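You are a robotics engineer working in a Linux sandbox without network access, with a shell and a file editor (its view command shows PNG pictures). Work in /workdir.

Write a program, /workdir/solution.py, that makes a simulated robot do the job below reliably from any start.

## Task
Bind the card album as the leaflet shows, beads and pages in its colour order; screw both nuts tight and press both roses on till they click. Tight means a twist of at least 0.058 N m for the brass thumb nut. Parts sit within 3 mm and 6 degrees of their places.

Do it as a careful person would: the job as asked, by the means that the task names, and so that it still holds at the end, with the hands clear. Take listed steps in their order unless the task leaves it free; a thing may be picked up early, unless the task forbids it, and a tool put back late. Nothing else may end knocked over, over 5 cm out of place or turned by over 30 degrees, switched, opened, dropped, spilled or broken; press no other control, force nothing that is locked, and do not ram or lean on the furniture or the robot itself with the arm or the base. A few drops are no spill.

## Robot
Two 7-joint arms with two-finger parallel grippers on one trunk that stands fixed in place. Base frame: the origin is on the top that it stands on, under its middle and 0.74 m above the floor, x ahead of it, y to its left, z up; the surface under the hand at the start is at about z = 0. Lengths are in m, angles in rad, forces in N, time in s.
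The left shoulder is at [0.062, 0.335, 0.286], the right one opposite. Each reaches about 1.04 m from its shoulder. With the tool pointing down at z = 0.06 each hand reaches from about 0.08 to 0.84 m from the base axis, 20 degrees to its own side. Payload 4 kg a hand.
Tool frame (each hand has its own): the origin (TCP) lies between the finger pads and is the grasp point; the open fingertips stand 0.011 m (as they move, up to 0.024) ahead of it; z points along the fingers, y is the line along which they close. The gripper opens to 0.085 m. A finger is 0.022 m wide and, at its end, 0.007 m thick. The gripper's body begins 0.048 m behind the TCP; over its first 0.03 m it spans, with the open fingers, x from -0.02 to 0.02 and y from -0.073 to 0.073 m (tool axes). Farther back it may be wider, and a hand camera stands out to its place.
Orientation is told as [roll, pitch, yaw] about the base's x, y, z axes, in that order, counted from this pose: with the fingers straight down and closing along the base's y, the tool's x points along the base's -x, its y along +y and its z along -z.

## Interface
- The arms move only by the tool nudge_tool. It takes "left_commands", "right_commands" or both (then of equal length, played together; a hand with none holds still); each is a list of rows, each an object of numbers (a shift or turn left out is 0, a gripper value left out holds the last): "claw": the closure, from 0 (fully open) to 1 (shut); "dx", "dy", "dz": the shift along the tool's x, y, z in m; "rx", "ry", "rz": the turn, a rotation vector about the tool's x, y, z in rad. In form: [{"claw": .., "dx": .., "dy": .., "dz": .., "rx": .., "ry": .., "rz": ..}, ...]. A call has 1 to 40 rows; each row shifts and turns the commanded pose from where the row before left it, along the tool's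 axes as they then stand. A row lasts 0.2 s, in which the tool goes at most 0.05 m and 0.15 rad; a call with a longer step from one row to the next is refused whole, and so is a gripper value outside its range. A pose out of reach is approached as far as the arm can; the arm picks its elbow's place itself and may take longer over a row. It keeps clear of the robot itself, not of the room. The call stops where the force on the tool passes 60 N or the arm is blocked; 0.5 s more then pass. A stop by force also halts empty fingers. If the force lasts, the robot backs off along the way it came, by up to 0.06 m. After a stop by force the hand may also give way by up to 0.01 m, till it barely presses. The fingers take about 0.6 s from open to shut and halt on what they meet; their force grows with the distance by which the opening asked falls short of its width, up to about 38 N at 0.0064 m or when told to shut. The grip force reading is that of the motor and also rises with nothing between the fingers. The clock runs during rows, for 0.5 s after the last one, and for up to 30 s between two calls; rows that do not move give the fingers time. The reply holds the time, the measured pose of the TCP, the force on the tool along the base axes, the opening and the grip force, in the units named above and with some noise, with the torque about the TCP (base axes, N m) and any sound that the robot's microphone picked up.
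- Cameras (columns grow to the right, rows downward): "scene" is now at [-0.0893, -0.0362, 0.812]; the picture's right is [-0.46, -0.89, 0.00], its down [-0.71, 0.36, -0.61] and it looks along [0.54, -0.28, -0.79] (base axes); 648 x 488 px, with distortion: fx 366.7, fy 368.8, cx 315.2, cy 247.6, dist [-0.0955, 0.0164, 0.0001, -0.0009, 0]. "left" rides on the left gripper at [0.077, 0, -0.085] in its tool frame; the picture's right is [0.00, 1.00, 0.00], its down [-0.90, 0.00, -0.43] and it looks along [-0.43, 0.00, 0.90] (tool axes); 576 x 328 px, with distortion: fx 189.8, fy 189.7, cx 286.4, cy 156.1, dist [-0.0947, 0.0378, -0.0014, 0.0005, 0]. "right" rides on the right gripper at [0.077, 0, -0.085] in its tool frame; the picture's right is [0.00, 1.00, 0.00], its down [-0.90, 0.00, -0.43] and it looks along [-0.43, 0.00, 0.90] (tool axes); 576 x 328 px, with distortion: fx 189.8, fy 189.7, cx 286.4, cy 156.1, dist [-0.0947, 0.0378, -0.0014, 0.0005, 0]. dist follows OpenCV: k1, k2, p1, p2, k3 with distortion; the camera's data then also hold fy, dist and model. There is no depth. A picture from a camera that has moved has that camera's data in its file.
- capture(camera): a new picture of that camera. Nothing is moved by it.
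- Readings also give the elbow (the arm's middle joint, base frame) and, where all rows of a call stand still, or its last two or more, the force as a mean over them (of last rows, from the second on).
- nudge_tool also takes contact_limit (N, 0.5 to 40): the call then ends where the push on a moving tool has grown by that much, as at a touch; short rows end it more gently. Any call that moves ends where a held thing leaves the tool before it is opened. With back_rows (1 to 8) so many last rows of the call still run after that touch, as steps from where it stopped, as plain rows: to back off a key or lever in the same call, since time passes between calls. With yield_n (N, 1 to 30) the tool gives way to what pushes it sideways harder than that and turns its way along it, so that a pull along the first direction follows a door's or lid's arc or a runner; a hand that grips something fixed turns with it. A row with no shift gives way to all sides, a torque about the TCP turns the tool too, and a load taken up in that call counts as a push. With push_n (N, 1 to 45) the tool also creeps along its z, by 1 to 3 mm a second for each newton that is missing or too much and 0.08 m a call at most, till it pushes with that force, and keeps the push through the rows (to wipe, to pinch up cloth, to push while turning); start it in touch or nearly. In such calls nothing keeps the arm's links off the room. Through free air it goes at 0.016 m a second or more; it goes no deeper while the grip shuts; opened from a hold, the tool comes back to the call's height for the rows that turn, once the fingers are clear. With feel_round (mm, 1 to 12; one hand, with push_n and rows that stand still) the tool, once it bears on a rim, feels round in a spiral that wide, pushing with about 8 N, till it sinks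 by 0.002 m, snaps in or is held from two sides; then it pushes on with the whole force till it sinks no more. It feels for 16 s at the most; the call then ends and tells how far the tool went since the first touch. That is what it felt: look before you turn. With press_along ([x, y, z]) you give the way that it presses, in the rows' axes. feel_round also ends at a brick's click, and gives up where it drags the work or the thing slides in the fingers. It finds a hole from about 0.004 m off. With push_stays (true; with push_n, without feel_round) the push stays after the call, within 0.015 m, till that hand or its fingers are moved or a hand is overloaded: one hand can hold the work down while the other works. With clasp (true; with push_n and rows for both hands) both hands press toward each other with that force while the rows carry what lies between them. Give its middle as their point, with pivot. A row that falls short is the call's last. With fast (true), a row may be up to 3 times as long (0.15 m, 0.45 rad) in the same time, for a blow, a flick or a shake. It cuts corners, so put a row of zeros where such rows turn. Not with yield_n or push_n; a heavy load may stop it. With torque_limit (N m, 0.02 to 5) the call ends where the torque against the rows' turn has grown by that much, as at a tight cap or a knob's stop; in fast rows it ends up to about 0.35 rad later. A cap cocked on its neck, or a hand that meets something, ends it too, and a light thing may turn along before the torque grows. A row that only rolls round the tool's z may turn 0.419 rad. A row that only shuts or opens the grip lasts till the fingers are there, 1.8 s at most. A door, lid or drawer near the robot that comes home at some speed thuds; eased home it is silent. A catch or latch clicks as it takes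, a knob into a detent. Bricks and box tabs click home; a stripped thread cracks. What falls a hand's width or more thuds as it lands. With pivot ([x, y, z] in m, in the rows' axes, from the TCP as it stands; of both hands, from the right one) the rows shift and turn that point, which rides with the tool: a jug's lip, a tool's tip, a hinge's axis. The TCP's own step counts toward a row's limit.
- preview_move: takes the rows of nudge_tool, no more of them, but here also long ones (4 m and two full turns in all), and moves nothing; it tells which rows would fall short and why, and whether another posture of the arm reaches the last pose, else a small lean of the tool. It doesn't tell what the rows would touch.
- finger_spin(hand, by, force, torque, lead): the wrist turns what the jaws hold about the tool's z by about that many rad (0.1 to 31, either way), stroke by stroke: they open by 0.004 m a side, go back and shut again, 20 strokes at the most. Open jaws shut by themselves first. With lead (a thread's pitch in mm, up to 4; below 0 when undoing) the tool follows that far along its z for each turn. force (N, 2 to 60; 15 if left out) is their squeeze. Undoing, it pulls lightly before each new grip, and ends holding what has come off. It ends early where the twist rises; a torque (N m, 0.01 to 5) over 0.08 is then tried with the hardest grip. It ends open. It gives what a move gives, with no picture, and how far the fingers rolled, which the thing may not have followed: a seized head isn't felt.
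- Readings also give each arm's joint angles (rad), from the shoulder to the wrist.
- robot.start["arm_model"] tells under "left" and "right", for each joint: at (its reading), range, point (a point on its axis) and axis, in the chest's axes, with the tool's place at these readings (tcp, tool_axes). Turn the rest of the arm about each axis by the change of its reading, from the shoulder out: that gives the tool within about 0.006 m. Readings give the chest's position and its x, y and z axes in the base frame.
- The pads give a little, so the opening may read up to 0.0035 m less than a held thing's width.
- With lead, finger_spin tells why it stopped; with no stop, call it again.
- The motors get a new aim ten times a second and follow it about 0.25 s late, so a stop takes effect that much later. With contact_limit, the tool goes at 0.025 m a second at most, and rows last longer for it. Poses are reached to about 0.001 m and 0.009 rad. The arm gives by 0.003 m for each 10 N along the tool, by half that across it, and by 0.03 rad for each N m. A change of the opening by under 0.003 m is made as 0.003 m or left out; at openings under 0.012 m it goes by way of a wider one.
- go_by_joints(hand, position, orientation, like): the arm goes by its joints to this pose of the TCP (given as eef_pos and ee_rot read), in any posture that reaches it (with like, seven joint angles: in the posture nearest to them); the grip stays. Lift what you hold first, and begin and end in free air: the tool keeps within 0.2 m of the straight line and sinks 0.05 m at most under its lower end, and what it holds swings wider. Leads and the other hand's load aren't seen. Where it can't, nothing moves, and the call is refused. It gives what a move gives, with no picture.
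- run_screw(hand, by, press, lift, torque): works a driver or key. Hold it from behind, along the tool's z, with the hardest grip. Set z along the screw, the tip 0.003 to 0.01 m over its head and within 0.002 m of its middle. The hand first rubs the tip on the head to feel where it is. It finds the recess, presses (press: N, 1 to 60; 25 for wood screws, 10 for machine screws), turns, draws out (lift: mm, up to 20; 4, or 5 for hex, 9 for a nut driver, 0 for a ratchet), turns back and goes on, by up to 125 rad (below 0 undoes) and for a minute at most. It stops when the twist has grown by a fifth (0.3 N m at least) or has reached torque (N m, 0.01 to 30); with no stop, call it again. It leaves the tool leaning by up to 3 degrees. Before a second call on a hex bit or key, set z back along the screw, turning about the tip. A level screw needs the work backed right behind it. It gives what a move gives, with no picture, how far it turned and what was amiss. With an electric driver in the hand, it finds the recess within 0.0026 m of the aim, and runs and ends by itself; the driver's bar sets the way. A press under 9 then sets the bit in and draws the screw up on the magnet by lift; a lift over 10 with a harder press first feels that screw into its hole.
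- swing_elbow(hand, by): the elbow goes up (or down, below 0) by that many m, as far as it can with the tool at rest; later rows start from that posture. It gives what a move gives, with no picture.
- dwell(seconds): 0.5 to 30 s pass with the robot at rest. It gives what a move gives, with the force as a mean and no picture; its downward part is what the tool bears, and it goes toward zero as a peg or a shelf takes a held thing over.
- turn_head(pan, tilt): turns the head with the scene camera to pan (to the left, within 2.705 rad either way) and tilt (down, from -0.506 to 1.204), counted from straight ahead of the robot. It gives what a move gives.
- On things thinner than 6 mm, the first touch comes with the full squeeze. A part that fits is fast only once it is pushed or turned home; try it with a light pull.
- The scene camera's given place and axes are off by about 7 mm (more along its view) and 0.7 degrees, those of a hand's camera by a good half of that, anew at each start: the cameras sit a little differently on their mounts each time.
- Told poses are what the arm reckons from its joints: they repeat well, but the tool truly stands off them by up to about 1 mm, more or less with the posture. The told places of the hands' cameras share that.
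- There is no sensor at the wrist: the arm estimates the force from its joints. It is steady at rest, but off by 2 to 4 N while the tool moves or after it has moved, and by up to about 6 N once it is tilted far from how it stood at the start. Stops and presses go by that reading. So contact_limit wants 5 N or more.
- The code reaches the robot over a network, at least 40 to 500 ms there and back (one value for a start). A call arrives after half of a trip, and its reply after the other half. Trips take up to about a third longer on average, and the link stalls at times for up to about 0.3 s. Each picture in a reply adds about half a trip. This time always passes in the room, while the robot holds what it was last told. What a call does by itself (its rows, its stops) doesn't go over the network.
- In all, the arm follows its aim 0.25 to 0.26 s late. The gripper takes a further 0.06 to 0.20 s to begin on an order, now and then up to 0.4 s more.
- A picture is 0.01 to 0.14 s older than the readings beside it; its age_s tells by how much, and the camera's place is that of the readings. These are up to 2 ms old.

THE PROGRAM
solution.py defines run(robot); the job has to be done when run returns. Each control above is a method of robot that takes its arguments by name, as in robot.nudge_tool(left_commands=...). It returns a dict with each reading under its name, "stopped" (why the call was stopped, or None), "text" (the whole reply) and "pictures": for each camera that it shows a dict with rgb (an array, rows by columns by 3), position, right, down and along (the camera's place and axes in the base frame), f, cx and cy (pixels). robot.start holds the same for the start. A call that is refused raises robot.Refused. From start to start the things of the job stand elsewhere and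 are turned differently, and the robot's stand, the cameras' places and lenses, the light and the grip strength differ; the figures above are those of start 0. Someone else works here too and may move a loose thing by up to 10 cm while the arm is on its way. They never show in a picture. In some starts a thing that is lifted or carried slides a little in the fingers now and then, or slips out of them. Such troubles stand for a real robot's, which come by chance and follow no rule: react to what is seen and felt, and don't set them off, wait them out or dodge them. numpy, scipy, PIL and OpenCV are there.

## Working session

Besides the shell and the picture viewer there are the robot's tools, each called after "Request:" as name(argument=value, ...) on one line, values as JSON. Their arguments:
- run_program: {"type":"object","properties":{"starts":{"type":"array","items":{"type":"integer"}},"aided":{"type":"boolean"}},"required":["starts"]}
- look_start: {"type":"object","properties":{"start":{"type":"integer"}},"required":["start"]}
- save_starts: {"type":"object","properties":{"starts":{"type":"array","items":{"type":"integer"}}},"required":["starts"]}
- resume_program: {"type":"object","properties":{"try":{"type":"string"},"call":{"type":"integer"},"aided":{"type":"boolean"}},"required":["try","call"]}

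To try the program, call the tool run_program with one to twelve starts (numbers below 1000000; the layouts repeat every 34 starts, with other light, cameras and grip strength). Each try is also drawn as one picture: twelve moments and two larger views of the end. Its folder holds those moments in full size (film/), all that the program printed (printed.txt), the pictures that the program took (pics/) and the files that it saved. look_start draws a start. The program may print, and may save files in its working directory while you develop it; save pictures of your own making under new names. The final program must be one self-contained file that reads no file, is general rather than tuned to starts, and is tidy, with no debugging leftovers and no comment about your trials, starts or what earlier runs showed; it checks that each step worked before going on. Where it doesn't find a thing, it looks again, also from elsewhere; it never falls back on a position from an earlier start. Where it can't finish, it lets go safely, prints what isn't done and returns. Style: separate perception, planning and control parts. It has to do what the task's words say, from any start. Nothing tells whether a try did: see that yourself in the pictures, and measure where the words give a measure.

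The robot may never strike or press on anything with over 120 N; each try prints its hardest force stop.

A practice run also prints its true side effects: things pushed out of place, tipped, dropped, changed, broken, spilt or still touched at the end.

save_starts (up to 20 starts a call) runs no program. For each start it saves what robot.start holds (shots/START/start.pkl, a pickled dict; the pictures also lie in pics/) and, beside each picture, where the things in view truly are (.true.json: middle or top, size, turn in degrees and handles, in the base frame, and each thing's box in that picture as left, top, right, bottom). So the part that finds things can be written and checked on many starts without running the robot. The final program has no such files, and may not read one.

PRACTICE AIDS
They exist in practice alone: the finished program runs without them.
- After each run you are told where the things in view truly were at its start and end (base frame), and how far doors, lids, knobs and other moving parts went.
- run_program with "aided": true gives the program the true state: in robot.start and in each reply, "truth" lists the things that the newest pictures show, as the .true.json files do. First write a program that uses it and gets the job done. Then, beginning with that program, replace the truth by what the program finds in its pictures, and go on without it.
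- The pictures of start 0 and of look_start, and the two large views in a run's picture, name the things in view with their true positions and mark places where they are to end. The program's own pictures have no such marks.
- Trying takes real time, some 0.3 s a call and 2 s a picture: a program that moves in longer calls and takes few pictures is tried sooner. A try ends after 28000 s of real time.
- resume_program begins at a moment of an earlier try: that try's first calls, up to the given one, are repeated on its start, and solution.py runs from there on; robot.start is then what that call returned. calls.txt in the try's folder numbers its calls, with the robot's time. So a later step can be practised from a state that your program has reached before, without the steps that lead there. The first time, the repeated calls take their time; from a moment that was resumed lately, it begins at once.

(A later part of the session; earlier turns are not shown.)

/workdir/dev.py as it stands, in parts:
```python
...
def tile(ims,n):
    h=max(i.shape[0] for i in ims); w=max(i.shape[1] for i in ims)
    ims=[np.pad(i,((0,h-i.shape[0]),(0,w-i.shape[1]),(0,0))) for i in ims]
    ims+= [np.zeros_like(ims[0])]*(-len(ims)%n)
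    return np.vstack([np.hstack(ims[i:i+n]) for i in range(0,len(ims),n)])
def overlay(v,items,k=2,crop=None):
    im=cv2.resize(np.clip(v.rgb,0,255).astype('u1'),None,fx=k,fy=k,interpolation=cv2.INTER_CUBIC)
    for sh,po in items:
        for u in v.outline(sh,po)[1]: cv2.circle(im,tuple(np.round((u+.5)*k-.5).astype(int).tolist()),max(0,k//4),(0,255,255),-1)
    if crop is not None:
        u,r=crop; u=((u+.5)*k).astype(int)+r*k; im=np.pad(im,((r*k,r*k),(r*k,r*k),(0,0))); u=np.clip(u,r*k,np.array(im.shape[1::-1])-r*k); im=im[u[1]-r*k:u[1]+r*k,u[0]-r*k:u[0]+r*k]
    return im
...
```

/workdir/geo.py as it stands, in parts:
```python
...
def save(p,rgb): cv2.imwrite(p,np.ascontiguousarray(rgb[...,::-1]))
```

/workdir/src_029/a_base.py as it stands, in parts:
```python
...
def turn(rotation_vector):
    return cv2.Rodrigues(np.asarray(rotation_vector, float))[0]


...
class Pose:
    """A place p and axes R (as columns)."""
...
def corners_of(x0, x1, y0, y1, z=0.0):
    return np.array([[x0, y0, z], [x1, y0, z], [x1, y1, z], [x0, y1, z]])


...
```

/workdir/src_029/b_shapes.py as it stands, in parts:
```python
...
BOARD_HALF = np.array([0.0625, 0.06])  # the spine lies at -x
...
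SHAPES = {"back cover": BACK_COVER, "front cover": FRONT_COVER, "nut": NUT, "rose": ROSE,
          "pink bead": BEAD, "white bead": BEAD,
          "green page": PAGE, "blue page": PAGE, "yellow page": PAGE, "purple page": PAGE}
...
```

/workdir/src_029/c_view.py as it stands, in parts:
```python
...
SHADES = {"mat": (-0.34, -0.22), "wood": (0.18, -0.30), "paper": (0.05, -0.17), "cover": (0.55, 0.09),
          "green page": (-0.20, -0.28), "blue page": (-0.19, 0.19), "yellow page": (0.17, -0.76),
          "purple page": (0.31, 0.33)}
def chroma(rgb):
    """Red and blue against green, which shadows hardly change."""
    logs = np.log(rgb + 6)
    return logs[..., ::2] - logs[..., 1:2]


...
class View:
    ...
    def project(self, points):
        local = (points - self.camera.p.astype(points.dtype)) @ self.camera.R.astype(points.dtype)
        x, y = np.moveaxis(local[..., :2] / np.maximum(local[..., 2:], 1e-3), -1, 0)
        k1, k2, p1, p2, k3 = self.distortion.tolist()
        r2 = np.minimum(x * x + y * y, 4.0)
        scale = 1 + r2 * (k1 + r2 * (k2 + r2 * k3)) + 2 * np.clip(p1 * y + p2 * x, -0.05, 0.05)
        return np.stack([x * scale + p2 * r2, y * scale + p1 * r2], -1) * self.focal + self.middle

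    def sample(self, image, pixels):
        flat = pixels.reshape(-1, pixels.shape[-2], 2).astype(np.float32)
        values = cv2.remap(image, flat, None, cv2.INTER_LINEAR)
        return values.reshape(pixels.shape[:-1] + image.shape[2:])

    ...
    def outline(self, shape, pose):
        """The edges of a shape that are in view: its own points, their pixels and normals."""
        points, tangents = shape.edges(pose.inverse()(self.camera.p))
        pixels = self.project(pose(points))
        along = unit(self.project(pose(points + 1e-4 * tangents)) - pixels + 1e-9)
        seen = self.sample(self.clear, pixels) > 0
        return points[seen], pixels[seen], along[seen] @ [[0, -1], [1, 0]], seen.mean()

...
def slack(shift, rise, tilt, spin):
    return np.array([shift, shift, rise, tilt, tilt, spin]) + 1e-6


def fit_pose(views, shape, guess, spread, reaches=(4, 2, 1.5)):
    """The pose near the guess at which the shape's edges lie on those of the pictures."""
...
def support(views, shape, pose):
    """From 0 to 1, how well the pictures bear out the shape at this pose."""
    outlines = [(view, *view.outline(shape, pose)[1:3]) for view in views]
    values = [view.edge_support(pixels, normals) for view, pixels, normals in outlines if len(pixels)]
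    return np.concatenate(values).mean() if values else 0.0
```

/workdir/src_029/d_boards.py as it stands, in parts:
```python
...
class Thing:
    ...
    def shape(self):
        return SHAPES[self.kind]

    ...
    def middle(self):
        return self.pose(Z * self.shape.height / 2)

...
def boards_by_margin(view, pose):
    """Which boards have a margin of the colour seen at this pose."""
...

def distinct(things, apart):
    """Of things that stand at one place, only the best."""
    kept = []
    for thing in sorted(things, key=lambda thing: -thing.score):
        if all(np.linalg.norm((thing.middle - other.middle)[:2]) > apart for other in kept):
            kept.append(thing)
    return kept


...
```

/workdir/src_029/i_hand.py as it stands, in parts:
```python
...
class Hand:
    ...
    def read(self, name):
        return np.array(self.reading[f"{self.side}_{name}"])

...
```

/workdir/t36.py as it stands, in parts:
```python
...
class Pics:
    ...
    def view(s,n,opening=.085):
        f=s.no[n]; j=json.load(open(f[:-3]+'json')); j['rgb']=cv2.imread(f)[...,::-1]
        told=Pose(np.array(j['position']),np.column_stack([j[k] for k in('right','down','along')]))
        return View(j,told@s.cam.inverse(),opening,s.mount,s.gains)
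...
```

View /workdir/o.png

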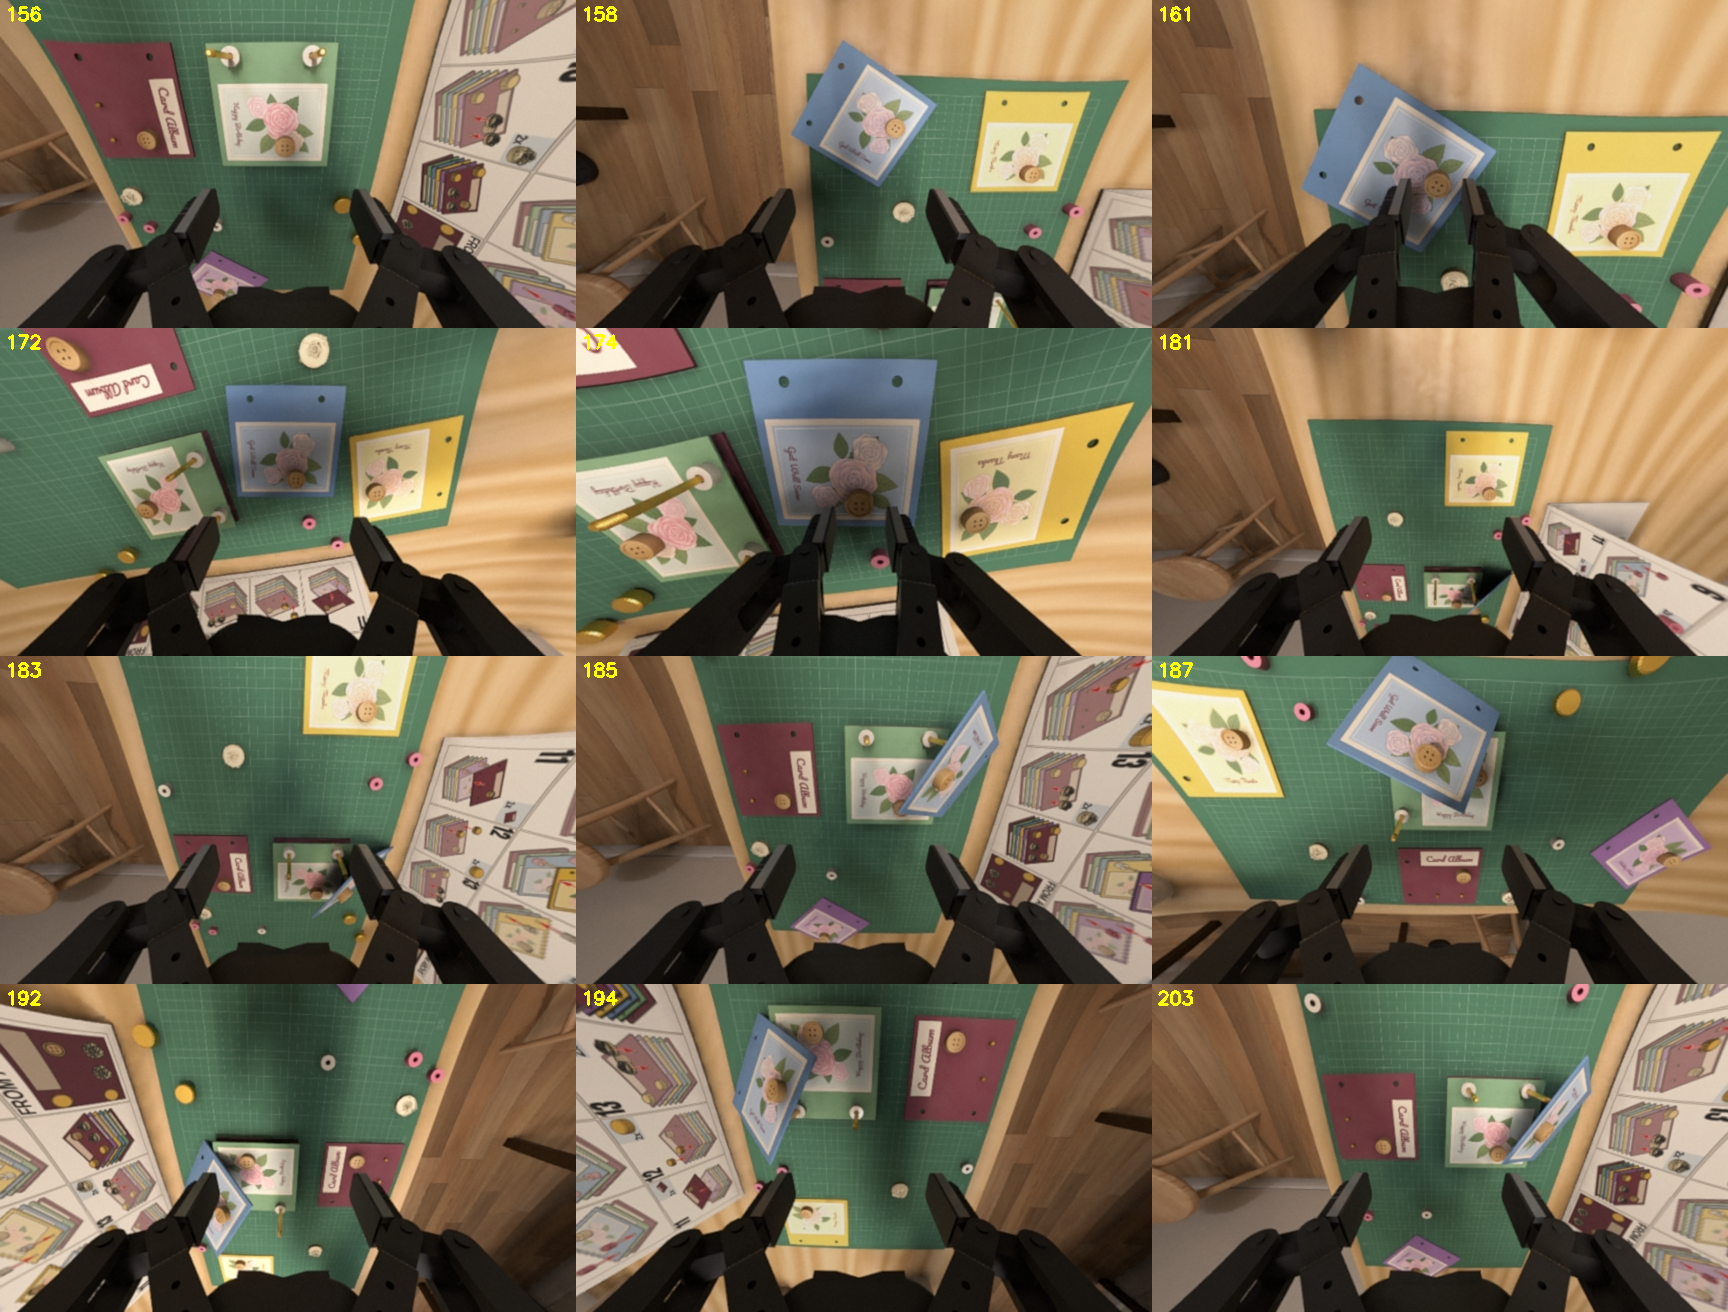

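```bash
cd /workdir; python - <<'E'
p='src/c_view.py'; s=open(p).read()
s=s.replace('''    def sample(self, image, pixels):''','''    def poses_showing(self, points, pixels):
        """The poses of a flat thing at which these points of it would show at these pixels."""
        matrix = np.vstack([np.c_[np.diag(self.focal), self.middle], Z])
        _, turns, shifts, _ = cv2.solvePnPGeneric(points, pixels, matrix, self.distortion, flags=cv2.SOLVEPNP_IPPE)
        return [self.camera @ Pose(shift[:, 0], turn(vector[:, 0])) for vector, shift in zip(turns, shifts)]

    def sample(self, image, pixels):''')
open(p,'w').write(s)
p='src/d_boards.py'; s=open(p).read()
s=s.replace('''def distinct(things, apart):''','''def quadrilaterals(mask):
    """The corners of the large patches of a mask that are about four-sided, anticlockwise in the picture."""
    found = []
    for contour in cv2.findContours(mask.astype(np.uint8), cv2.RETR_LIST, cv2.CHAIN_APPROX_SIMPLE)[0]:
        hull = cv2.convexHull(contour, clockwise=True)
        if cv2.contourArea(hull) > 600:
            outlines = (cv2.approxPolyDP(hull, tolerance, True) for tolerance in (2, 3, 5, 8, 12))
            found += [corners[:, 0].astype(float) for corners in outlines if len(corners) == 4][:1]
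    return found


def find_fallen_board(view, kind):
    """A board of this kind that lies face up at any height and tilt, found by its rim or its inlay; or None."""
    shape, (x, y) = SHAPES[kind], BOARD_HALF
    shade = next(shade for name, shade in SHADES.items() if kind.endswith(name))
    off_shade, lightness = np.linalg.norm(chroma(view.rgb) - shade, axis=2), view.rgb.min(2)
    patches = [(off_shade < limit, (-x, x, -y, y)) for limit in (0.06, 0.09, 0.13, 0.18, 0.25)]
    patches += [(lightness > level, shape.inlay) for level in np.geomspace(50, 230, 12)]
    poses = [pose for mask, rectangle in patches for corners in quadrilaterals(mask * view.clear) for first in range(4)
             for pose in view.poses_showing(corners_of(*rectangle, shape.height), np.roll(corners, first, 0))
             if pose.R[2, 2] > 0.3 and -0.02 < pose.p[2] < 0.12 and kind in boards_by_margin(view, pose)]
    poses = [fit_pose([view], shape, pose, slack(0.005, 0.005, 0.1, 0.05), (4, 3, 2, 1.5))
             for pose in sorted(poses, key=lambda pose: -support([view], shape, pose))[:6]]
    fits = [Thing(kind, pose, support([view], shape, pose)) for pose in poses if view.outline(shape, pose)[3] > 0.7]
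    return max(fits, key=lambda fit: fit.score, default=None)


def distinct(things, apart):''')
open(p,'w').write(s)
E
cat > t42.py <<'E'
from t36 import *
p=Pics('029_start690'); ims=[]
for n in [n for n in p.ns if 181<=n<=235]:
    v=p.view(n); out=[]; t=time.time()
    for k in ('blue page','green page','yellow page','purple page','front cover'):
        f=find_fallen_board(v,k)
        out.append('-' if f is None else '%.2f %s %d'%(f.score,(f.pose.p*1e3).round().astype(int),np.degrees(f.pose.tilt)))
        if k=='blue page' and f: ims.append(overlay(v,[(f.shape,f.pose)],3,(v.project(f.middle[None])[0],75)))
    print(n,' | '.join(out),round(time.time()-t,1))
save('o.png',tile(ims[:12],4))
E
python t42.py
```

```text
181 - | - | 0.93 [ 295 -112    6] 0 | - | - 0.4
183 - | 0.36 [ 600 -186  -19] 54 | - | - | 0.76 [ 562 -311   10] 3 0.5
185 0.78 [555 -86  46] 41 | 0.67 [ 545 -105   65] 41 | - | - | 0.83 [ 566 -313    5] 0 0.7
187 0.87 [555 -87  47] 41 | 0.46 [ 571 -190   19] 43 | 0.94 [ 295 -111    6] 0 | 0.81 [ 889 -259    6] 0 | 0.82 [ 567 -311    6] 0 0.9
190 0.31 [ 872 -249   53] 23 | - | - | 0.89 [ 888 -259    7] 0 | - 0.4
192 0.61 [551 -87  32] 37 | 0.56 [ 567 -160   16] 18 | - | - | 0.84 [ 569 -311    9] 1 0.6
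194 0.81 [555 -87  47] 41 | 0.60 [533 -92  72] 51 | - | - | 0.84 [ 566 -313    5] 0 0.7
196 0.64 [554 -81  36] 41 | 0.51 [535 -90  76] 54 | - | - | 0.83 [ 566 -312    5] 0 0.7
199 - | 0.28 [ 431 -154   63] 19 | 0.93 [ 295 -112    6] 0 | - | - 0.4
201 - | 0.41 [ 308 -119   51] 51 | 0.93 [ 295 -111    6] 0 | - | - 0.6
203 0.82 [556 -85  46] 41 | 0.74 [ 571 -152   20] 0 | - | - | 0.83 [ 566 -312    6] 0 0.7
205 - | 0.42 [ 622 -153   19] 59 | 0.93 [ 294 -112    4] 0 | 0.57 [ 897 -264    0] 3 | 0.81 [ 567 -313    7] 2 0.7
208 - | 0.17 [ 836 -123  101] 35 | - | 0.87 [ 888 -259    7] 0 | - 0.5
210 0.52 [ 595 -151   43] 22 | 0.63 [ 569 -155   18] 10 | - | - | 0.79 [ 563 -313    2] 2 0.6
212 0.83 [555 -87  47] 41 | 0.35 [ 372 -248  105] 32 | - | - | 0.84 [ 567 -313    5] 0 0.7
218 - | 0.37 [ 519 -153   29] 21 | 0.94 [ 295 -112    5] 0 | - | - 0.4
220 - | 0.36 [ 311 -117   58] 47 | - | - | 0.81 [ 567 -313    5] 0 0.5
222 0.81 [555 -86  47] 41 | 0.74 [ 571 -152   19] 1 | 0.46 [691 105  32] 17 | - | 0.86 [ 566 -313    5] 0 0.7
224 0.83 [555 -87  47] 41 | 0.45 [ 570 -190   14] 51 | 0.94 [ 295 -112    6] 0 | 0.80 [ 888 -260    6] 0 | 0.83 [ 566 -313    5] 0 0.9
226 - | - | - | 0.86 [ 888 -260    6] 0 | - 0.4
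229 - | 0.56 [ 571 -160   21] 15 | - | - | 0.86 [ 566 -313   10] 5 0.7
231 0.84 [555 -87  47] 41 | 0.64 [519 -71  38] 46 | 0.58 [ 223 -103  -14] 25 | - | 0.87 [ 566 -313    5] 0 0.7
233 - | 0.46 [ 266 -106   89] 29 | 0.92 [ 295 -112    5] 0 | - | - 0.5
235 - | 0.57 [ 323 -112    6] 0 | - | - | - 0.5
```

View /workdir/o.png

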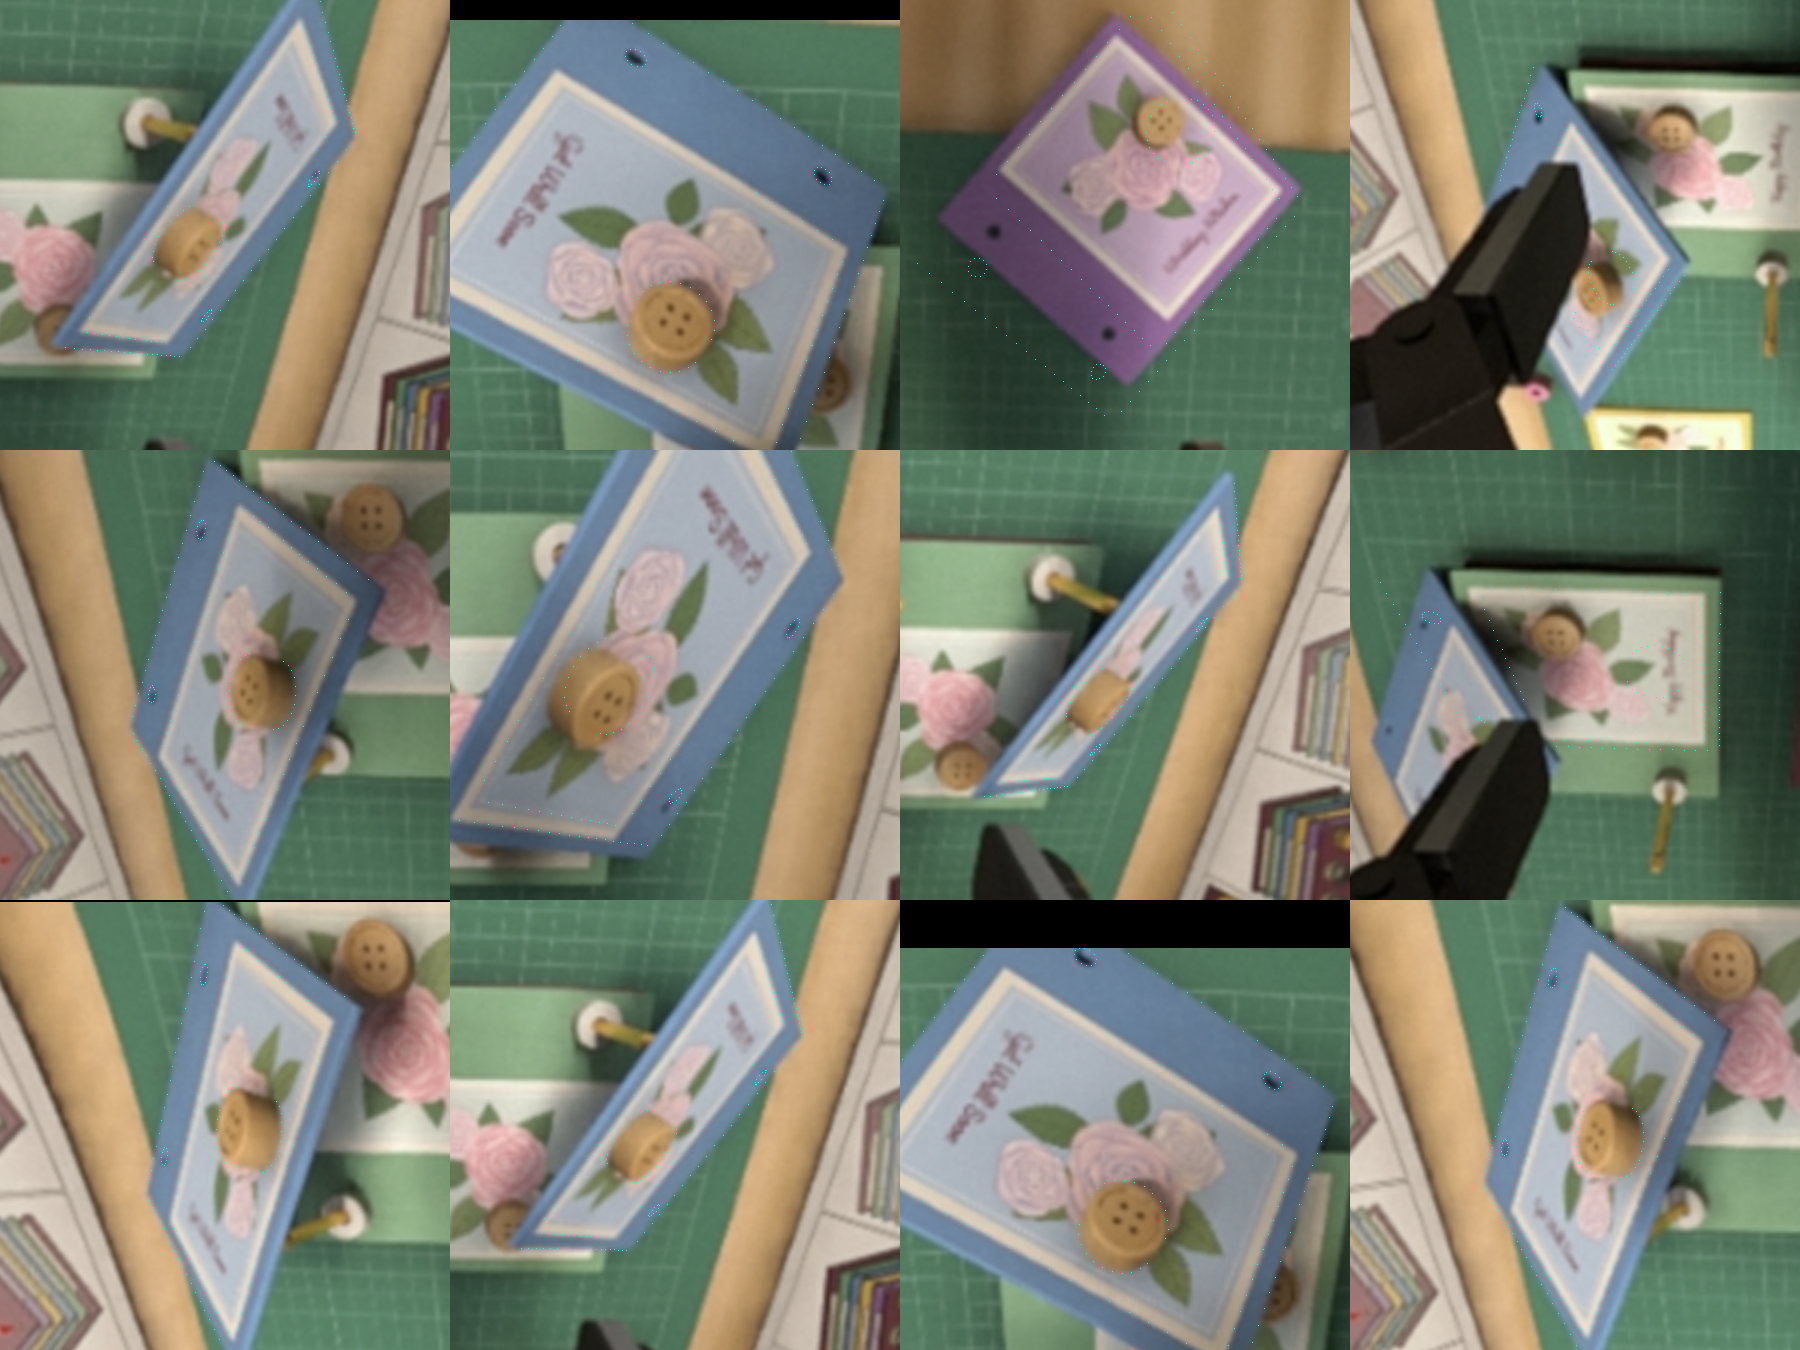

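```bash
cd /workdir; ls; cmp solution.py /tmp/final_029.py && echo same; cmp solution.py runs/029_start690/solution.py && echo same2; wc -l src/*.py solution.py; diff -r src src_029 | head -150
```

```text
a.txt
b.txt
ba.py
boards.pkl
build.py
cal.pkl
caps.pkl
data.pkl
dev.py
e1.py
ed.py
exp1.py
exp10.py
exp11.py
exp12.py
exp13.py
exp14.py
exp15.py
exp16.py
exp2.py
exp3.py
exp4.py
exp5.py
exp6.py
exp7.py
exp8.py
exp9.py
feat.pkl
fitik.py
footer.py
geo.py
geomeas.py
kin.py
last.sh
layouts.pkl
lib0.py
lib1.py
lint.py
mk20.py
mkdata.py
mkparts.py
mock.py
o.png
o1.png
parts.pkl
pics
replay.py
runs
shots
solution.py
src
src_020
src_022
src_025
src_028
src_029
start0
stats.py
t1.py
t10.py
t11.py
t12.py
t13.py
t14.py
t15.py
t16.py
t17.py
t18.py
t19.py
t2.py
t20.py
t21.py
t22.py
t23.py
t24.py
t25.py
t26.py
t27.py
t28.py
t29.py
t3.py
t30.py
t31.py
t32.py
t33.py
t34.py
t35.py
t36.py
t37.py
t38.py
t39.py
t4.py
t40.py
t41.py
t42.py
t5.py
t6.py
t9.py
v
same
same2
   114 src/a_base.py
   159 src/b_shapes.py
   161 src/c_view.py
   234 src/d_boards.py
   233 src/e_parts.py
   173 src/f_scene.py
    85 src/g_kinematics.py
   235 src/h_planner.py
   128 src/i_hand.py
   548 src/j_job.py
  2009 solution.py
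  4079 total
diff -r src/c_view.py src_029/c_view.py
70,75d69
<     def poses_showing(self, points, pixels):
<         """The poses of a flat thing at which these points of it would show at these pixels."""
<         matrix = np.vstack([np.c_[np.diag(self.focal), self.middle], Z])
<         _, turns, shifts, _ = cv2.solvePnPGeneric(points, pixels, matrix, self.distortion, flags=cv2.SOLVEPNP_IPPE)
<         return [self.camera @ Pose(shift[:, 0], turn(vector[:, 0])) for vector, shift in zip(turns, shifts)]
< 
diff -r src/d_boards.py src_029/d_boards.py
157,183d156
< def quadrilaterals(mask):
<     """The corners of the large patches of a mask that are about four-sided, anticlockwise in the picture."""
<     found = []
<     for contour in cv2.findContours(mask.astype(np.uint8), cv2.RETR_LIST, cv2.CHAIN_APPROX_SIMPLE)[0]:
<         hull = cv2.convexHull(contour, clockwise=True)
<         if cv2.contourArea(hull) > 600:
<             outlines = (cv2.approxPolyDP(hull, tolerance, True) for tolerance in (2, 3, 5, 8, 12))
<             found += [corners[:, 0].astype(float) for corners in outlines if len(corners) == 4][:1]
<     return found
< 
< 
< def find_fallen_board(view, kind):
<     """A board of this kind that lies face up at any height and tilt, found by its rim or its inlay; or None."""
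<     shape, (x, y) = SHAPES[kind], BOARD_HALF
<     shade = next(shade for name, shade in SHADES.items() if kind.endswith(name))
<     off_shade, lightness = np.linalg.norm(chroma(view.rgb) - shade, axis=2), view.rgb.min(2)
<     patches = [(off_shade < limit, (-x, x, -y, y)) for limit in (0.06, 0.09, 0.13, 0.18, 0.25)]
<     patches += [(lightness > level, shape.inlay) for level in np.geomspace(50, 230, 12)]
<     poses = [pose for mask, rectangle in patches for corners in quadrilaterals(mask * view.clear) for first in range(4)
<              for pose in view.poses_showing(corners_of(*rectangle, shape.height), np.roll(corners, first, 0))
<              if pose.R[2, 2] > 0.3 and -0.02 < pose.p[2] < 0.12 and kind in boards_by_margin(view, pose)]
<     poses = [fit_pose([view], shape, pose, slack(0.005, 0.005, 0.1, 0.05), (4, 3, 2, 1.5))
<              for pose in sorted(poses, key=lambda pose: -support([view], shape, pose))[:6]]
<     fits = [Thing(kind, pose, support([view], shape, pose)) for pose in poses if view.outline(shape, pose)[3] > 0.7]
<     return max(fits, key=lambda fit: fit.score, default=None)
< 
< 
```

```bash
cd /workdir; cat src/a_base.py src/b_shapes.py src/c_view.py
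```

```text
"""Binds the card album with the right arm, in the order that its leaflet shows."""

import contextlib
import copy
import functools
import itertools
from dataclasses import dataclass, field

import cv2
import numpy as np
from scipy.ndimage import binary_fill_holes
from scipy.spatial.transform import Rotation

# ======================================================================================
# Geometry
# ======================================================================================

X, Y, Z = np.eye(3)
TOOL_DOWN = np.diag([-1.0, 1.0, -1.0])


def unit(v):
    return v / np.linalg.norm(v, axis=-1, keepdims=True)


def wrap(angle):
    return (angle + np.pi) % (2 * np.pi) - np.pi


def turn(rotation_vector):
    return cv2.Rodrigues(np.asarray(rotation_vector, float))[0]


def rotation_vector(matrix):
    return Rotation.from_matrix(matrix).as_rotvec()


def turn_onto(a, b):
    """The least rotation that takes the unit vector a to b."""
    axis = np.cross(a, b)
    return turn(axis * np.arctan2(np.linalg.norm(axis), a @ b) / (np.linalg.norm(axis) + 1e-12))


@dataclass(frozen=True)
class Pose:
    """A place p and axes R (as columns)."""

    p: np.ndarray
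    R: np.ndarray = field(default_factory=lambda: np.eye(3))

    @staticmethod
    def level(x, y, z, yaw=0.0):
        return Pose(np.array([x, y, z], float), turn(Z * yaw))

    def __call__(self, points):
        return np.asarray(points) @ self.R.T + self.p

    def __matmul__(self, other):
        return Pose(self(other.p), self.R @ other.R)

    def inverse(self):
        return Pose(-self.R.T @ self.p, self.R.T)

    def shifted(self, shift):
        return Pose(self.p + shift, self.R)

    def at_height(self, z):
        return self.shifted(Z * (z - self.p[2]))

    def adjusted(self, step):
        """Shifted by step[:3] and turned about its own place by step[3:]."""
        return Pose(self.p + step[:3], turn(step[3:]) @ self.R)

    @property
    def yaw(self):
        return np.arctan2(self.R[1, 0], self.R[0, 0])

    @property
    def tilt(self):
        """The angle between its z and the vertical, whichever end is up."""
        return np.arccos(min(1.0, abs(self.R[2, 2])))


def tool_axes(yaw, lean=0.0):
    """Fingers down, turned by yaw; a positive lean brings the camera's side up."""
    return turn(Z * yaw) @ TOOL_DOWN @ turn(Y * lean)


def along_ray(eye, point, height):
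    """Where the ray from the eye through a point is at this height."""
    return eye + (point - eye) * (height - eye[2]) / (point[2] - eye[2])


def ring(radius, centre=(0, 0, 0), count=24):
    angles = np.arange(count) * 2 * np.pi / count
    return np.c_[radius * np.cos(angles), radius * np.sin(angles), np.zeros(count)] + centre


def prism(centre, radius, height, count=12):
    return np.vstack([ring(radius, centre, count), ring(radius, centre + height * Z, count)])


def corners_of(x0, x1, y0, y1, z=0.0):
    return np.array([[x0, y0, z], [x1, y0, z], [x1, y1, z], [x0, y1, z]])


def lattice(*axes):
    return np.stack(np.meshgrid(*axes, indexing="ij"), -1).reshape(-1, len(axes))


def outside_rectangle(local, half):
    """The signed distance of points from a rectangle about the origin."""
    excess = np.abs(local[..., :2]) - half
    return np.linalg.norm(np.maximum(excess, 0), axis=-1) + np.minimum(excess.max(-1), 0)


# ======================================================================================
# The things of the job and the gripper (metres; a thing's origin is its underside's middle)
# ======================================================================================

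MAT_TOP = 0.006
BOARD_HALF = np.array([0.0625, 0.06])  # the spine lies at -x
POSTS = np.array([[-0.05, -0.036, 0.0], [-0.05, 0.036, 0.0]])
POST_TOP, POST_RADIUS, POST_TIP_RADIUS, THREAD_LENGTH = 0.077, 0.0025, 0.0016, 0.008
HOLE_RADIUS = 0.0035
BUTTON = np.array([0.0364, 0.012, 0.0])
BUTTON_RADIUS, BUTTON_HEIGHT = 0.011, 0.010
STUDS = np.array([[-0.0044, -0.0354, 0.0], [0.0365, -0.0354, 0.0]])
STUD_RADIUS, STUD_HEIGHT = 0.0023, 0.0067


def circle_edges(radius, centre, count=24):
    """The points of a level circle, and their tangents."""
    return ring(radius, centre, count), np.cross(Z, ring(1.0, count=count))


def rectangle_edges(x0, x1, y0, y1, z, spacing=0.006):
    corners = corners_of(x0, x1, y0, y1, z)
    sides = [np.linspace(start, end, int(np.linalg.norm(end - start) / spacing) + 2)[1:-1]
             for start, end in zip(corners, np.roll(corners, -1, 0))]
    return joined([(side, np.tile(unit(side[-1] - side[0]), (len(side), 1))) for side in sides])


def facing(edges, eye):
    """How squarely the wall under each edge point faces the eye, as a cosine."""
    points, tangents = edges
    return (unit(eye - points) * np.cross(tangents, Z)).sum(1)


def only(edges, chosen):
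    return edges[0][chosen], edges[1][chosen]


def flank_edges(radius, centre, heights, eye):
    """The two straight silhouette lines of an upright cylinder."""
    toward = (eye - centre)[:2]
    distance = np.linalg.norm(toward)
    if distance < 1.5 * radius:
        return np.zeros((0, 3)), np.zeros((0, 3))
    angles = np.arctan2(toward[1], toward[0]) + np.array([-1, 1]) * np.arccos(radius / distance)
    angle, height = lattice(angles, heights).T
    points = np.c_[radius * np.cos(angle), radius * np.sin(angle), height] + centre
    return points, np.tile(Z, (len(points), 1))


def joined(edges):
    return tuple(np.vstack(part) for part in zip(*edges))


@dataclass(frozen=True)
class Board:
    """A page or cover, with a light inlay and a button to hold it by."""

    height: float
    inlay: tuple
    punched: bool = True

    def edges(self, eye):
        (x, y), top = BOARD_HALF, self.height
        rim = rectangle_edges(-x, x, -y, y, top)
        button = circle_edges(BUTTON_RADIUS, BUTTON + top * Z)
        button[0][facing(button, eye) < 0, 2] += BUTTON_HEIGHT
        holes = [circle_edges(HOLE_RADIUS, centre + top * Z, 12) for centre in POSTS if self.punched]
        return joined([only(rim, facing(rim, eye) < 0.2), rectangle_edges(*self.inlay, top), button, *holes])


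@dataclass(frozen=True)
class Round:
    """A bead, nut or rose; its flank runs from its foot to its shoulder."""

    radius: float
    shoulder: float
    height: float
    bore: float = 0.0  # the radius of a hole right through it
    socket: float = 0.0  # the radius of a hole in its underside alone
    foot: float = 0.0

    def edges(self, eye):
        edges = [flank_edges(self.radius, np.zeros(3), np.linspace(self.foot, self.shoulder, 6)[1:-1], eye)]
        for level, face_seen in ((self.shoulder, eye[2] > self.shoulder), (self.foot, eye[2] < self.foot)):
            rim = circle_edges(self.radius, level * Z, 32)
            edges.append(only(rim, face_seen | (facing(rim, eye) > 0.15)))
            if face_seen and self.bore:
                edges.append(circle_edges(self.bore, level * Z, 16))
        return joined(edges)

    def hull(self):
        """Points whose convex hull it is; it tapers beyond its flank."""
        ends = [ring(0.55 * self.radius, level * Z) for level in (0.0, self.height)]
        return np.vstack([prism(self.foot * Z, self.radius, self.shoulder - self.foot), *ends])


@dataclass(frozen=True)
class Posts:
    """The back cover's posts with their tapered tips; so much of them is bare."""

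    bare: float

    def edges(self, eye):
        edges = []
        for place in POSTS:
            shoulder = circle_edges(POST_RADIUS, place + (POST_TOP - 0.002) * Z, 12)
            edges += [circle_edges(POST_TIP_RADIUS, place + POST_TOP * Z, 16),
                      only(shoulder, np.abs(facing(shoulder, eye)) < 0.25),
                      flank_edges(POST_RADIUS, place, POST_TOP - np.linspace(0.003, self.bare, 8), eye)]
        return joined(edges)


@dataclass(frozen=True)
class Stud:
    """The ball head of the stud that stands at this place."""

    foot: np.ndarray

    def edges(self, eye):
        centre = self.foot + (STUD_HEIGHT - STUD_RADIUS) * Z
        outline = Pose(centre, turn_onto(Z, unit(eye - centre)))
        points, tangents = circle_edges(STUD_RADIUS, np.zeros(3))
        return outline(points), tangents @ outline.R.T


PAGE = Board(0.0025, (-0.0271, 0.0554, -0.0533, 0.0533))
BACK_COVER = Board(0.0045, (-0.0292, 0.0576, -0.0545, 0.0545), punched=False)
FRONT_COVER = Board(0.0035, (-0.0292, 0.0576, 0.0288, 0.0554))
BEAD = Round(0.0085, 0.010, 0.010, bore=0.003)
NUT = Round(0.0125, 0.012, 0.013, socket=0.0025, foot=0.0038)
ROSE = Round(0.0135, 0.0085, 0.016, socket=0.0022)
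KNOB = Round(BUTTON_RADIUS, BUTTON_HEIGHT, BUTTON_HEIGHT)
SHAPES = {"back cover": BACK_COVER, "front cover": FRONT_COVER, "nut": NUT, "rose": ROSE,
          "pink bead": BEAD, "white bead": BEAD,
          "green page": PAGE, "blue page": PAGE, "yellow page": PAGE, "purple page": PAGE}


def fingertip(opening):
    """How far the fingertips stand ahead of the TCP."""
    return np.sqrt(0.057**2 - (opening / 2 - 0.006) ** 2) - 0.033


def finger_boxes(opening):
    """The fingers, their links and the palm as boxes in the tool frame: a low and a high corner each."""
    tip, side = fingertip(opening), opening / 2
    finger = [[[-0.011, side, tip - 0.038], [0.011, side + 0.007, tip]],
              [[-0.008, side, tip - 0.05], [0.008, side + 0.013, tip - 0.009]],
              [[-0.016, side, tip - 0.07], [0.016, side + 0.033, tip - 0.043]],
              [[-0.02, 0.007, -0.1], [0.02, side / 4 + 0.062, tip - 0.068]]]
    mirrored = np.sort(np.array(finger) * [1, -1, 1], axis=1)
    return np.concatenate([finger, mirrored, [[[-0.03, -0.04, -0.1], [0.03, 0.04, -0.056]]]])


CAMERA_IN_TOOL = np.array([0.077, 0.0, -0.085])
WRIST_BOXES = np.array([[[-0.04, -0.045, -0.16], [0.04, 0.045, -0.075]],
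                        [[-0.048, -0.048, -0.36], [0.048, 0.048, -0.16]],
                        [[0.03, -0.065, -0.13], [0.1, 0.065, -0.075]]])


# ======================================================================================
# Perception: pictures and edge fits
# ======================================================================================

EDGE_CONTRAST = 10.0  # grey levels a pixel from which an edge counts in full
SHADES = {"mat": (-0.34, -0.22), "wood": (0.18, -0.30), "paper": (0.05, -0.17), "cover": (0.55, 0.09),
          "green page": (-0.20, -0.28), "blue page": (-0.19, 0.19), "yellow page": (0.17, -0.76),
          "purple page": (0.31, 0.33)}


def chroma(rgb):
    """Red and blue against green, which shadows hardly change."""
    logs = np.log(rgb + 6)
    return logs[..., ::2] - logs[..., 1:2]


def colour_gains(views):
    """The factors that take the colour cast out of pictures that show much of the green mat."""
    shades = np.vstack([chroma(view.rgb[(view.clear > 0) & (view.rgb[..., 1] > 35)][::7]) for view in views])
    red, blue = SHADES["mat"] - np.median(shades[(shades[:, 0] < -0.05) & (shades[:, 1] < 0.15)], 0)
    return np.exp([red, 0.0, blue]).astype(np.float32)


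class View:
    """A picture of the hand camera, with the hand as it stood."""

    def __init__(self, picture, tool, opening, mount, gains):
        self.rgb = picture["rgb"].astype(np.float32) * gains
        self.focal = np.array([picture["f"], picture.get("fy", picture["f"])])
        self.middle = np.array([picture["cx"], picture["cy"]])
        self.distortion = np.array(picture.get("dist", np.zeros(5)), float)
        axes = np.column_stack([picture[name] for name in ("right", "down", "along")])
        self.told = Pose(np.array(picture["position"]), axes)
        self.remount(mount)
        self.tool = tool
        smooth = cv2.GaussianBlur(self.rgb, (0, 0), 0.6)
        du, dv = (cv2.Sobel(smooth, cv2.CV_32F, *order, scale=0.125) for order in ((1, 0), (0, 1)))
        self.structure = np.dstack([(du * du).sum(2), (du * dv).sum(2), (dv * dv).sum(2)])
        self.clear = np.ones(self.rgb.shape[:2], np.uint8)
        self.clear = self.without([tool(lattice(*np.linspace(low - 0.001, high + 0.001, 4).T))
                                   for low, high in finger_boxes(opening)]).clear

    def remount(self, mount):
        """Corrects the told place of the camera by a shift and turn in its own axes."""
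        self.camera = self.told @ Pose(mount[:3], turn(mount[3:]))

    def without(self, bodies):
        """This view less the pixels that show these convex bodies, each a set of points."""
        view = copy.copy(self)
        view.clear = self.clear.copy()
        for points in bodies:
            pixels = np.clip(self.project(points), -3000, 3000)
            cv2.fillConvexPoly(view.clear, cv2.convexHull(np.round(pixels).astype(np.int32)), 0)
        return view

    def silhouette(self, bodies):
        """The mask of the pixels that show these convex bodies."""
        return self.clear > self.without(bodies).clear

    def project(self, points):
        local = (points - self.camera.p.astype(points.dtype)) @ self.camera.R.astype(points.dtype)
        x, y = np.moveaxis(local[..., :2] / np.maximum(local[..., 2:], 1e-3), -1, 0)
        k1, k2, p1, p2, k3 = self.distortion.tolist()
        r2 = np.minimum(x * x + y * y, 4.0)
        scale = 1 + r2 * (k1 + r2 * (k2 + r2 * k3)) + 2 * np.clip(p1 * y + p2 * x, -0.05, 0.05)
        return np.stack([x * scale + p2 * r2, y * scale + p1 * r2], -1) * self.focal + self.middle

    def poses_showing(self, points, pixels):
        """The poses of a flat thing at which these points of it would show at these pixels."""
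        matrix = np.vstack([np.c_[np.diag(self.focal), self.middle], Z])
        _, turns, shifts, _ = cv2.solvePnPGeneric(points, pixels, matrix, self.distortion, flags=cv2.SOLVEPNP_IPPE)
        return [self.camera @ Pose(shift[:, 0], turn(vector[:, 0])) for vector, shift in zip(turns, shifts)]

    def sample(self, image, pixels):
        flat = pixels.reshape(-1, pixels.shape[-2], 2).astype(np.float32)
        values = cv2.remap(image, flat, None, cv2.INTER_LINEAR)
        return values.reshape(pixels.shape[:-1] + image.shape[2:])

    def sees(self, points):
        return self.sample(self.clear, self.project(points)) > 0

    def colours(self, points):
        return self.sample(self.rgb, self.project(points))

    def outline(self, shape, pose):
        """The edges of a shape that are in view: its own points, their pixels and normals."""
        points, tangents = shape.edges(pose.inverse()(self.camera.p))
        pixels = self.project(pose(points))
        along = unit(self.project(pose(points + 1e-4 * tangents)) - pixels + 1e-9)
        seen = self.sample(self.clear, pixels) > 0
        return points[seen], pixels[seen], along[seen] @ [[0, -1], [1, 0]], seen.mean()

    def edge_support(self, pixels, normals):
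        """From 0 to 1, how plainly the picture has an edge across each normal."""
        uu, uv, vv = np.moveaxis(self.sample(self.structure, pixels), -1, 0)
        a, b = np.moveaxis(normals, -1, 0)
        across = np.maximum(uu * a * a + 2 * uv * a * b + vv * b * b, 0)
        strength = np.sqrt(across)
        return strength / np.hypot(strength, EDGE_CONTRAST) * (across / (uu + vv + 1e-3)) ** 2

    def nearest_edges(self, pixels, normals, reach):
        """The offset of the best edge along each normal, and a weight for it."""
        steps = np.arange(-reach - 1, reach + 1.01, 0.5)
        profile = self.sample(self.rgb, pixels[:, None] + steps[:, None] * normals[:, None])
        slope = np.linalg.norm(profile[:, 2:] - profile[:, :-2], axis=2)
        before, here, after = slope[:, :-2], slope[:, 1:-1], slope[:, 2:]
        steps = steps[2:-2]
        peaks = here * (here >= before) * (here > after)
        best = (np.sqrt(peaks) * np.exp(-0.5 * (steps / reach) ** 2)).argmax(1)
        before, here, after, peak = (a[np.arange(len(best)), best] for a in (before, here, after, peaks))
        refinement = 0.25 * (before - after) / np.minimum(before - 2 * here + after, -1e-3)
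        return steps[best] + np.clip(refinement, -0.25, 0.25), peak / np.hypot(peak, 2 * EDGE_CONTRAST)


class EdgeMatch:
    """The edges of a shape at a pose, each paired with the nearest one in a picture."""

    def __init__(self, view, shape, pose, reach):
        self.view, self.tolerance = view, 0.4 * reach
        self.points, pixels, self.normals, _ = view.outline(shape, pose)
        offsets, self.weights = view.nearest_edges(pixels, self.normals, reach) if len(pixels) else ([], [])
        self.targets = pixels + np.reshape(offsets, (-1, 1)) * self.normals

    def misfit(self, pose):
        """The distances between the pairs, and weights that fade for stray edges."""
        error = ((self.view.project(pose(self.points)) - self.targets) * self.normals).sum(1) / self.tolerance
        return np.array([error, self.weights / (1 + error**2) ** 2])


def solve(residuals, spread, start):
    """Gauss-Newton steps from start, for unknowns expected within their spread of zero."""
    x, nudges = start.copy(), 1e-3 * np.diag(spread)
    for _ in range(4):
        error, weight = residuals(x)
        slopes = np.array([residuals(x + nudge)[0] - error for nudge in nudges]) * 1e3
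        step = np.linalg.solve((slopes * weight) @ slopes.T + np.eye(len(x)),
                               (slopes * weight) @ error + x / spread)
        x -= step * spread
    return x


def slack(shift, rise, tilt, spin):
    return np.array([shift, shift, rise, tilt, tilt, spin]) + 1e-6


def fit_pose(views, shape, guess, spread, reaches=(4, 2, 1.5)):
    """The pose near the guess at which the shape's edges lie on those of the pictures."""
    step = np.zeros(6)
    for reach in reaches:
        matches = [EdgeMatch(view, shape, guess.adjusted(step), reach) for view in views]
        step = solve(lambda x: np.hstack([match.misfit(guess.adjusted(x)) for match in matches]), spread, step)
    return guess.adjusted(step)


def support(views, shape, pose):
    """From 0 to 1, how well the pictures bear out the shape at this pose."""
    outlines = [(view, *view.outline(shape, pose)[1:3]) for view in views]
    values = [view.edge_support(pixels, normals) for view, pixels, normals in outlines if len(pixels)]
    return np.concatenate(values).mean() if values else 0.0
```

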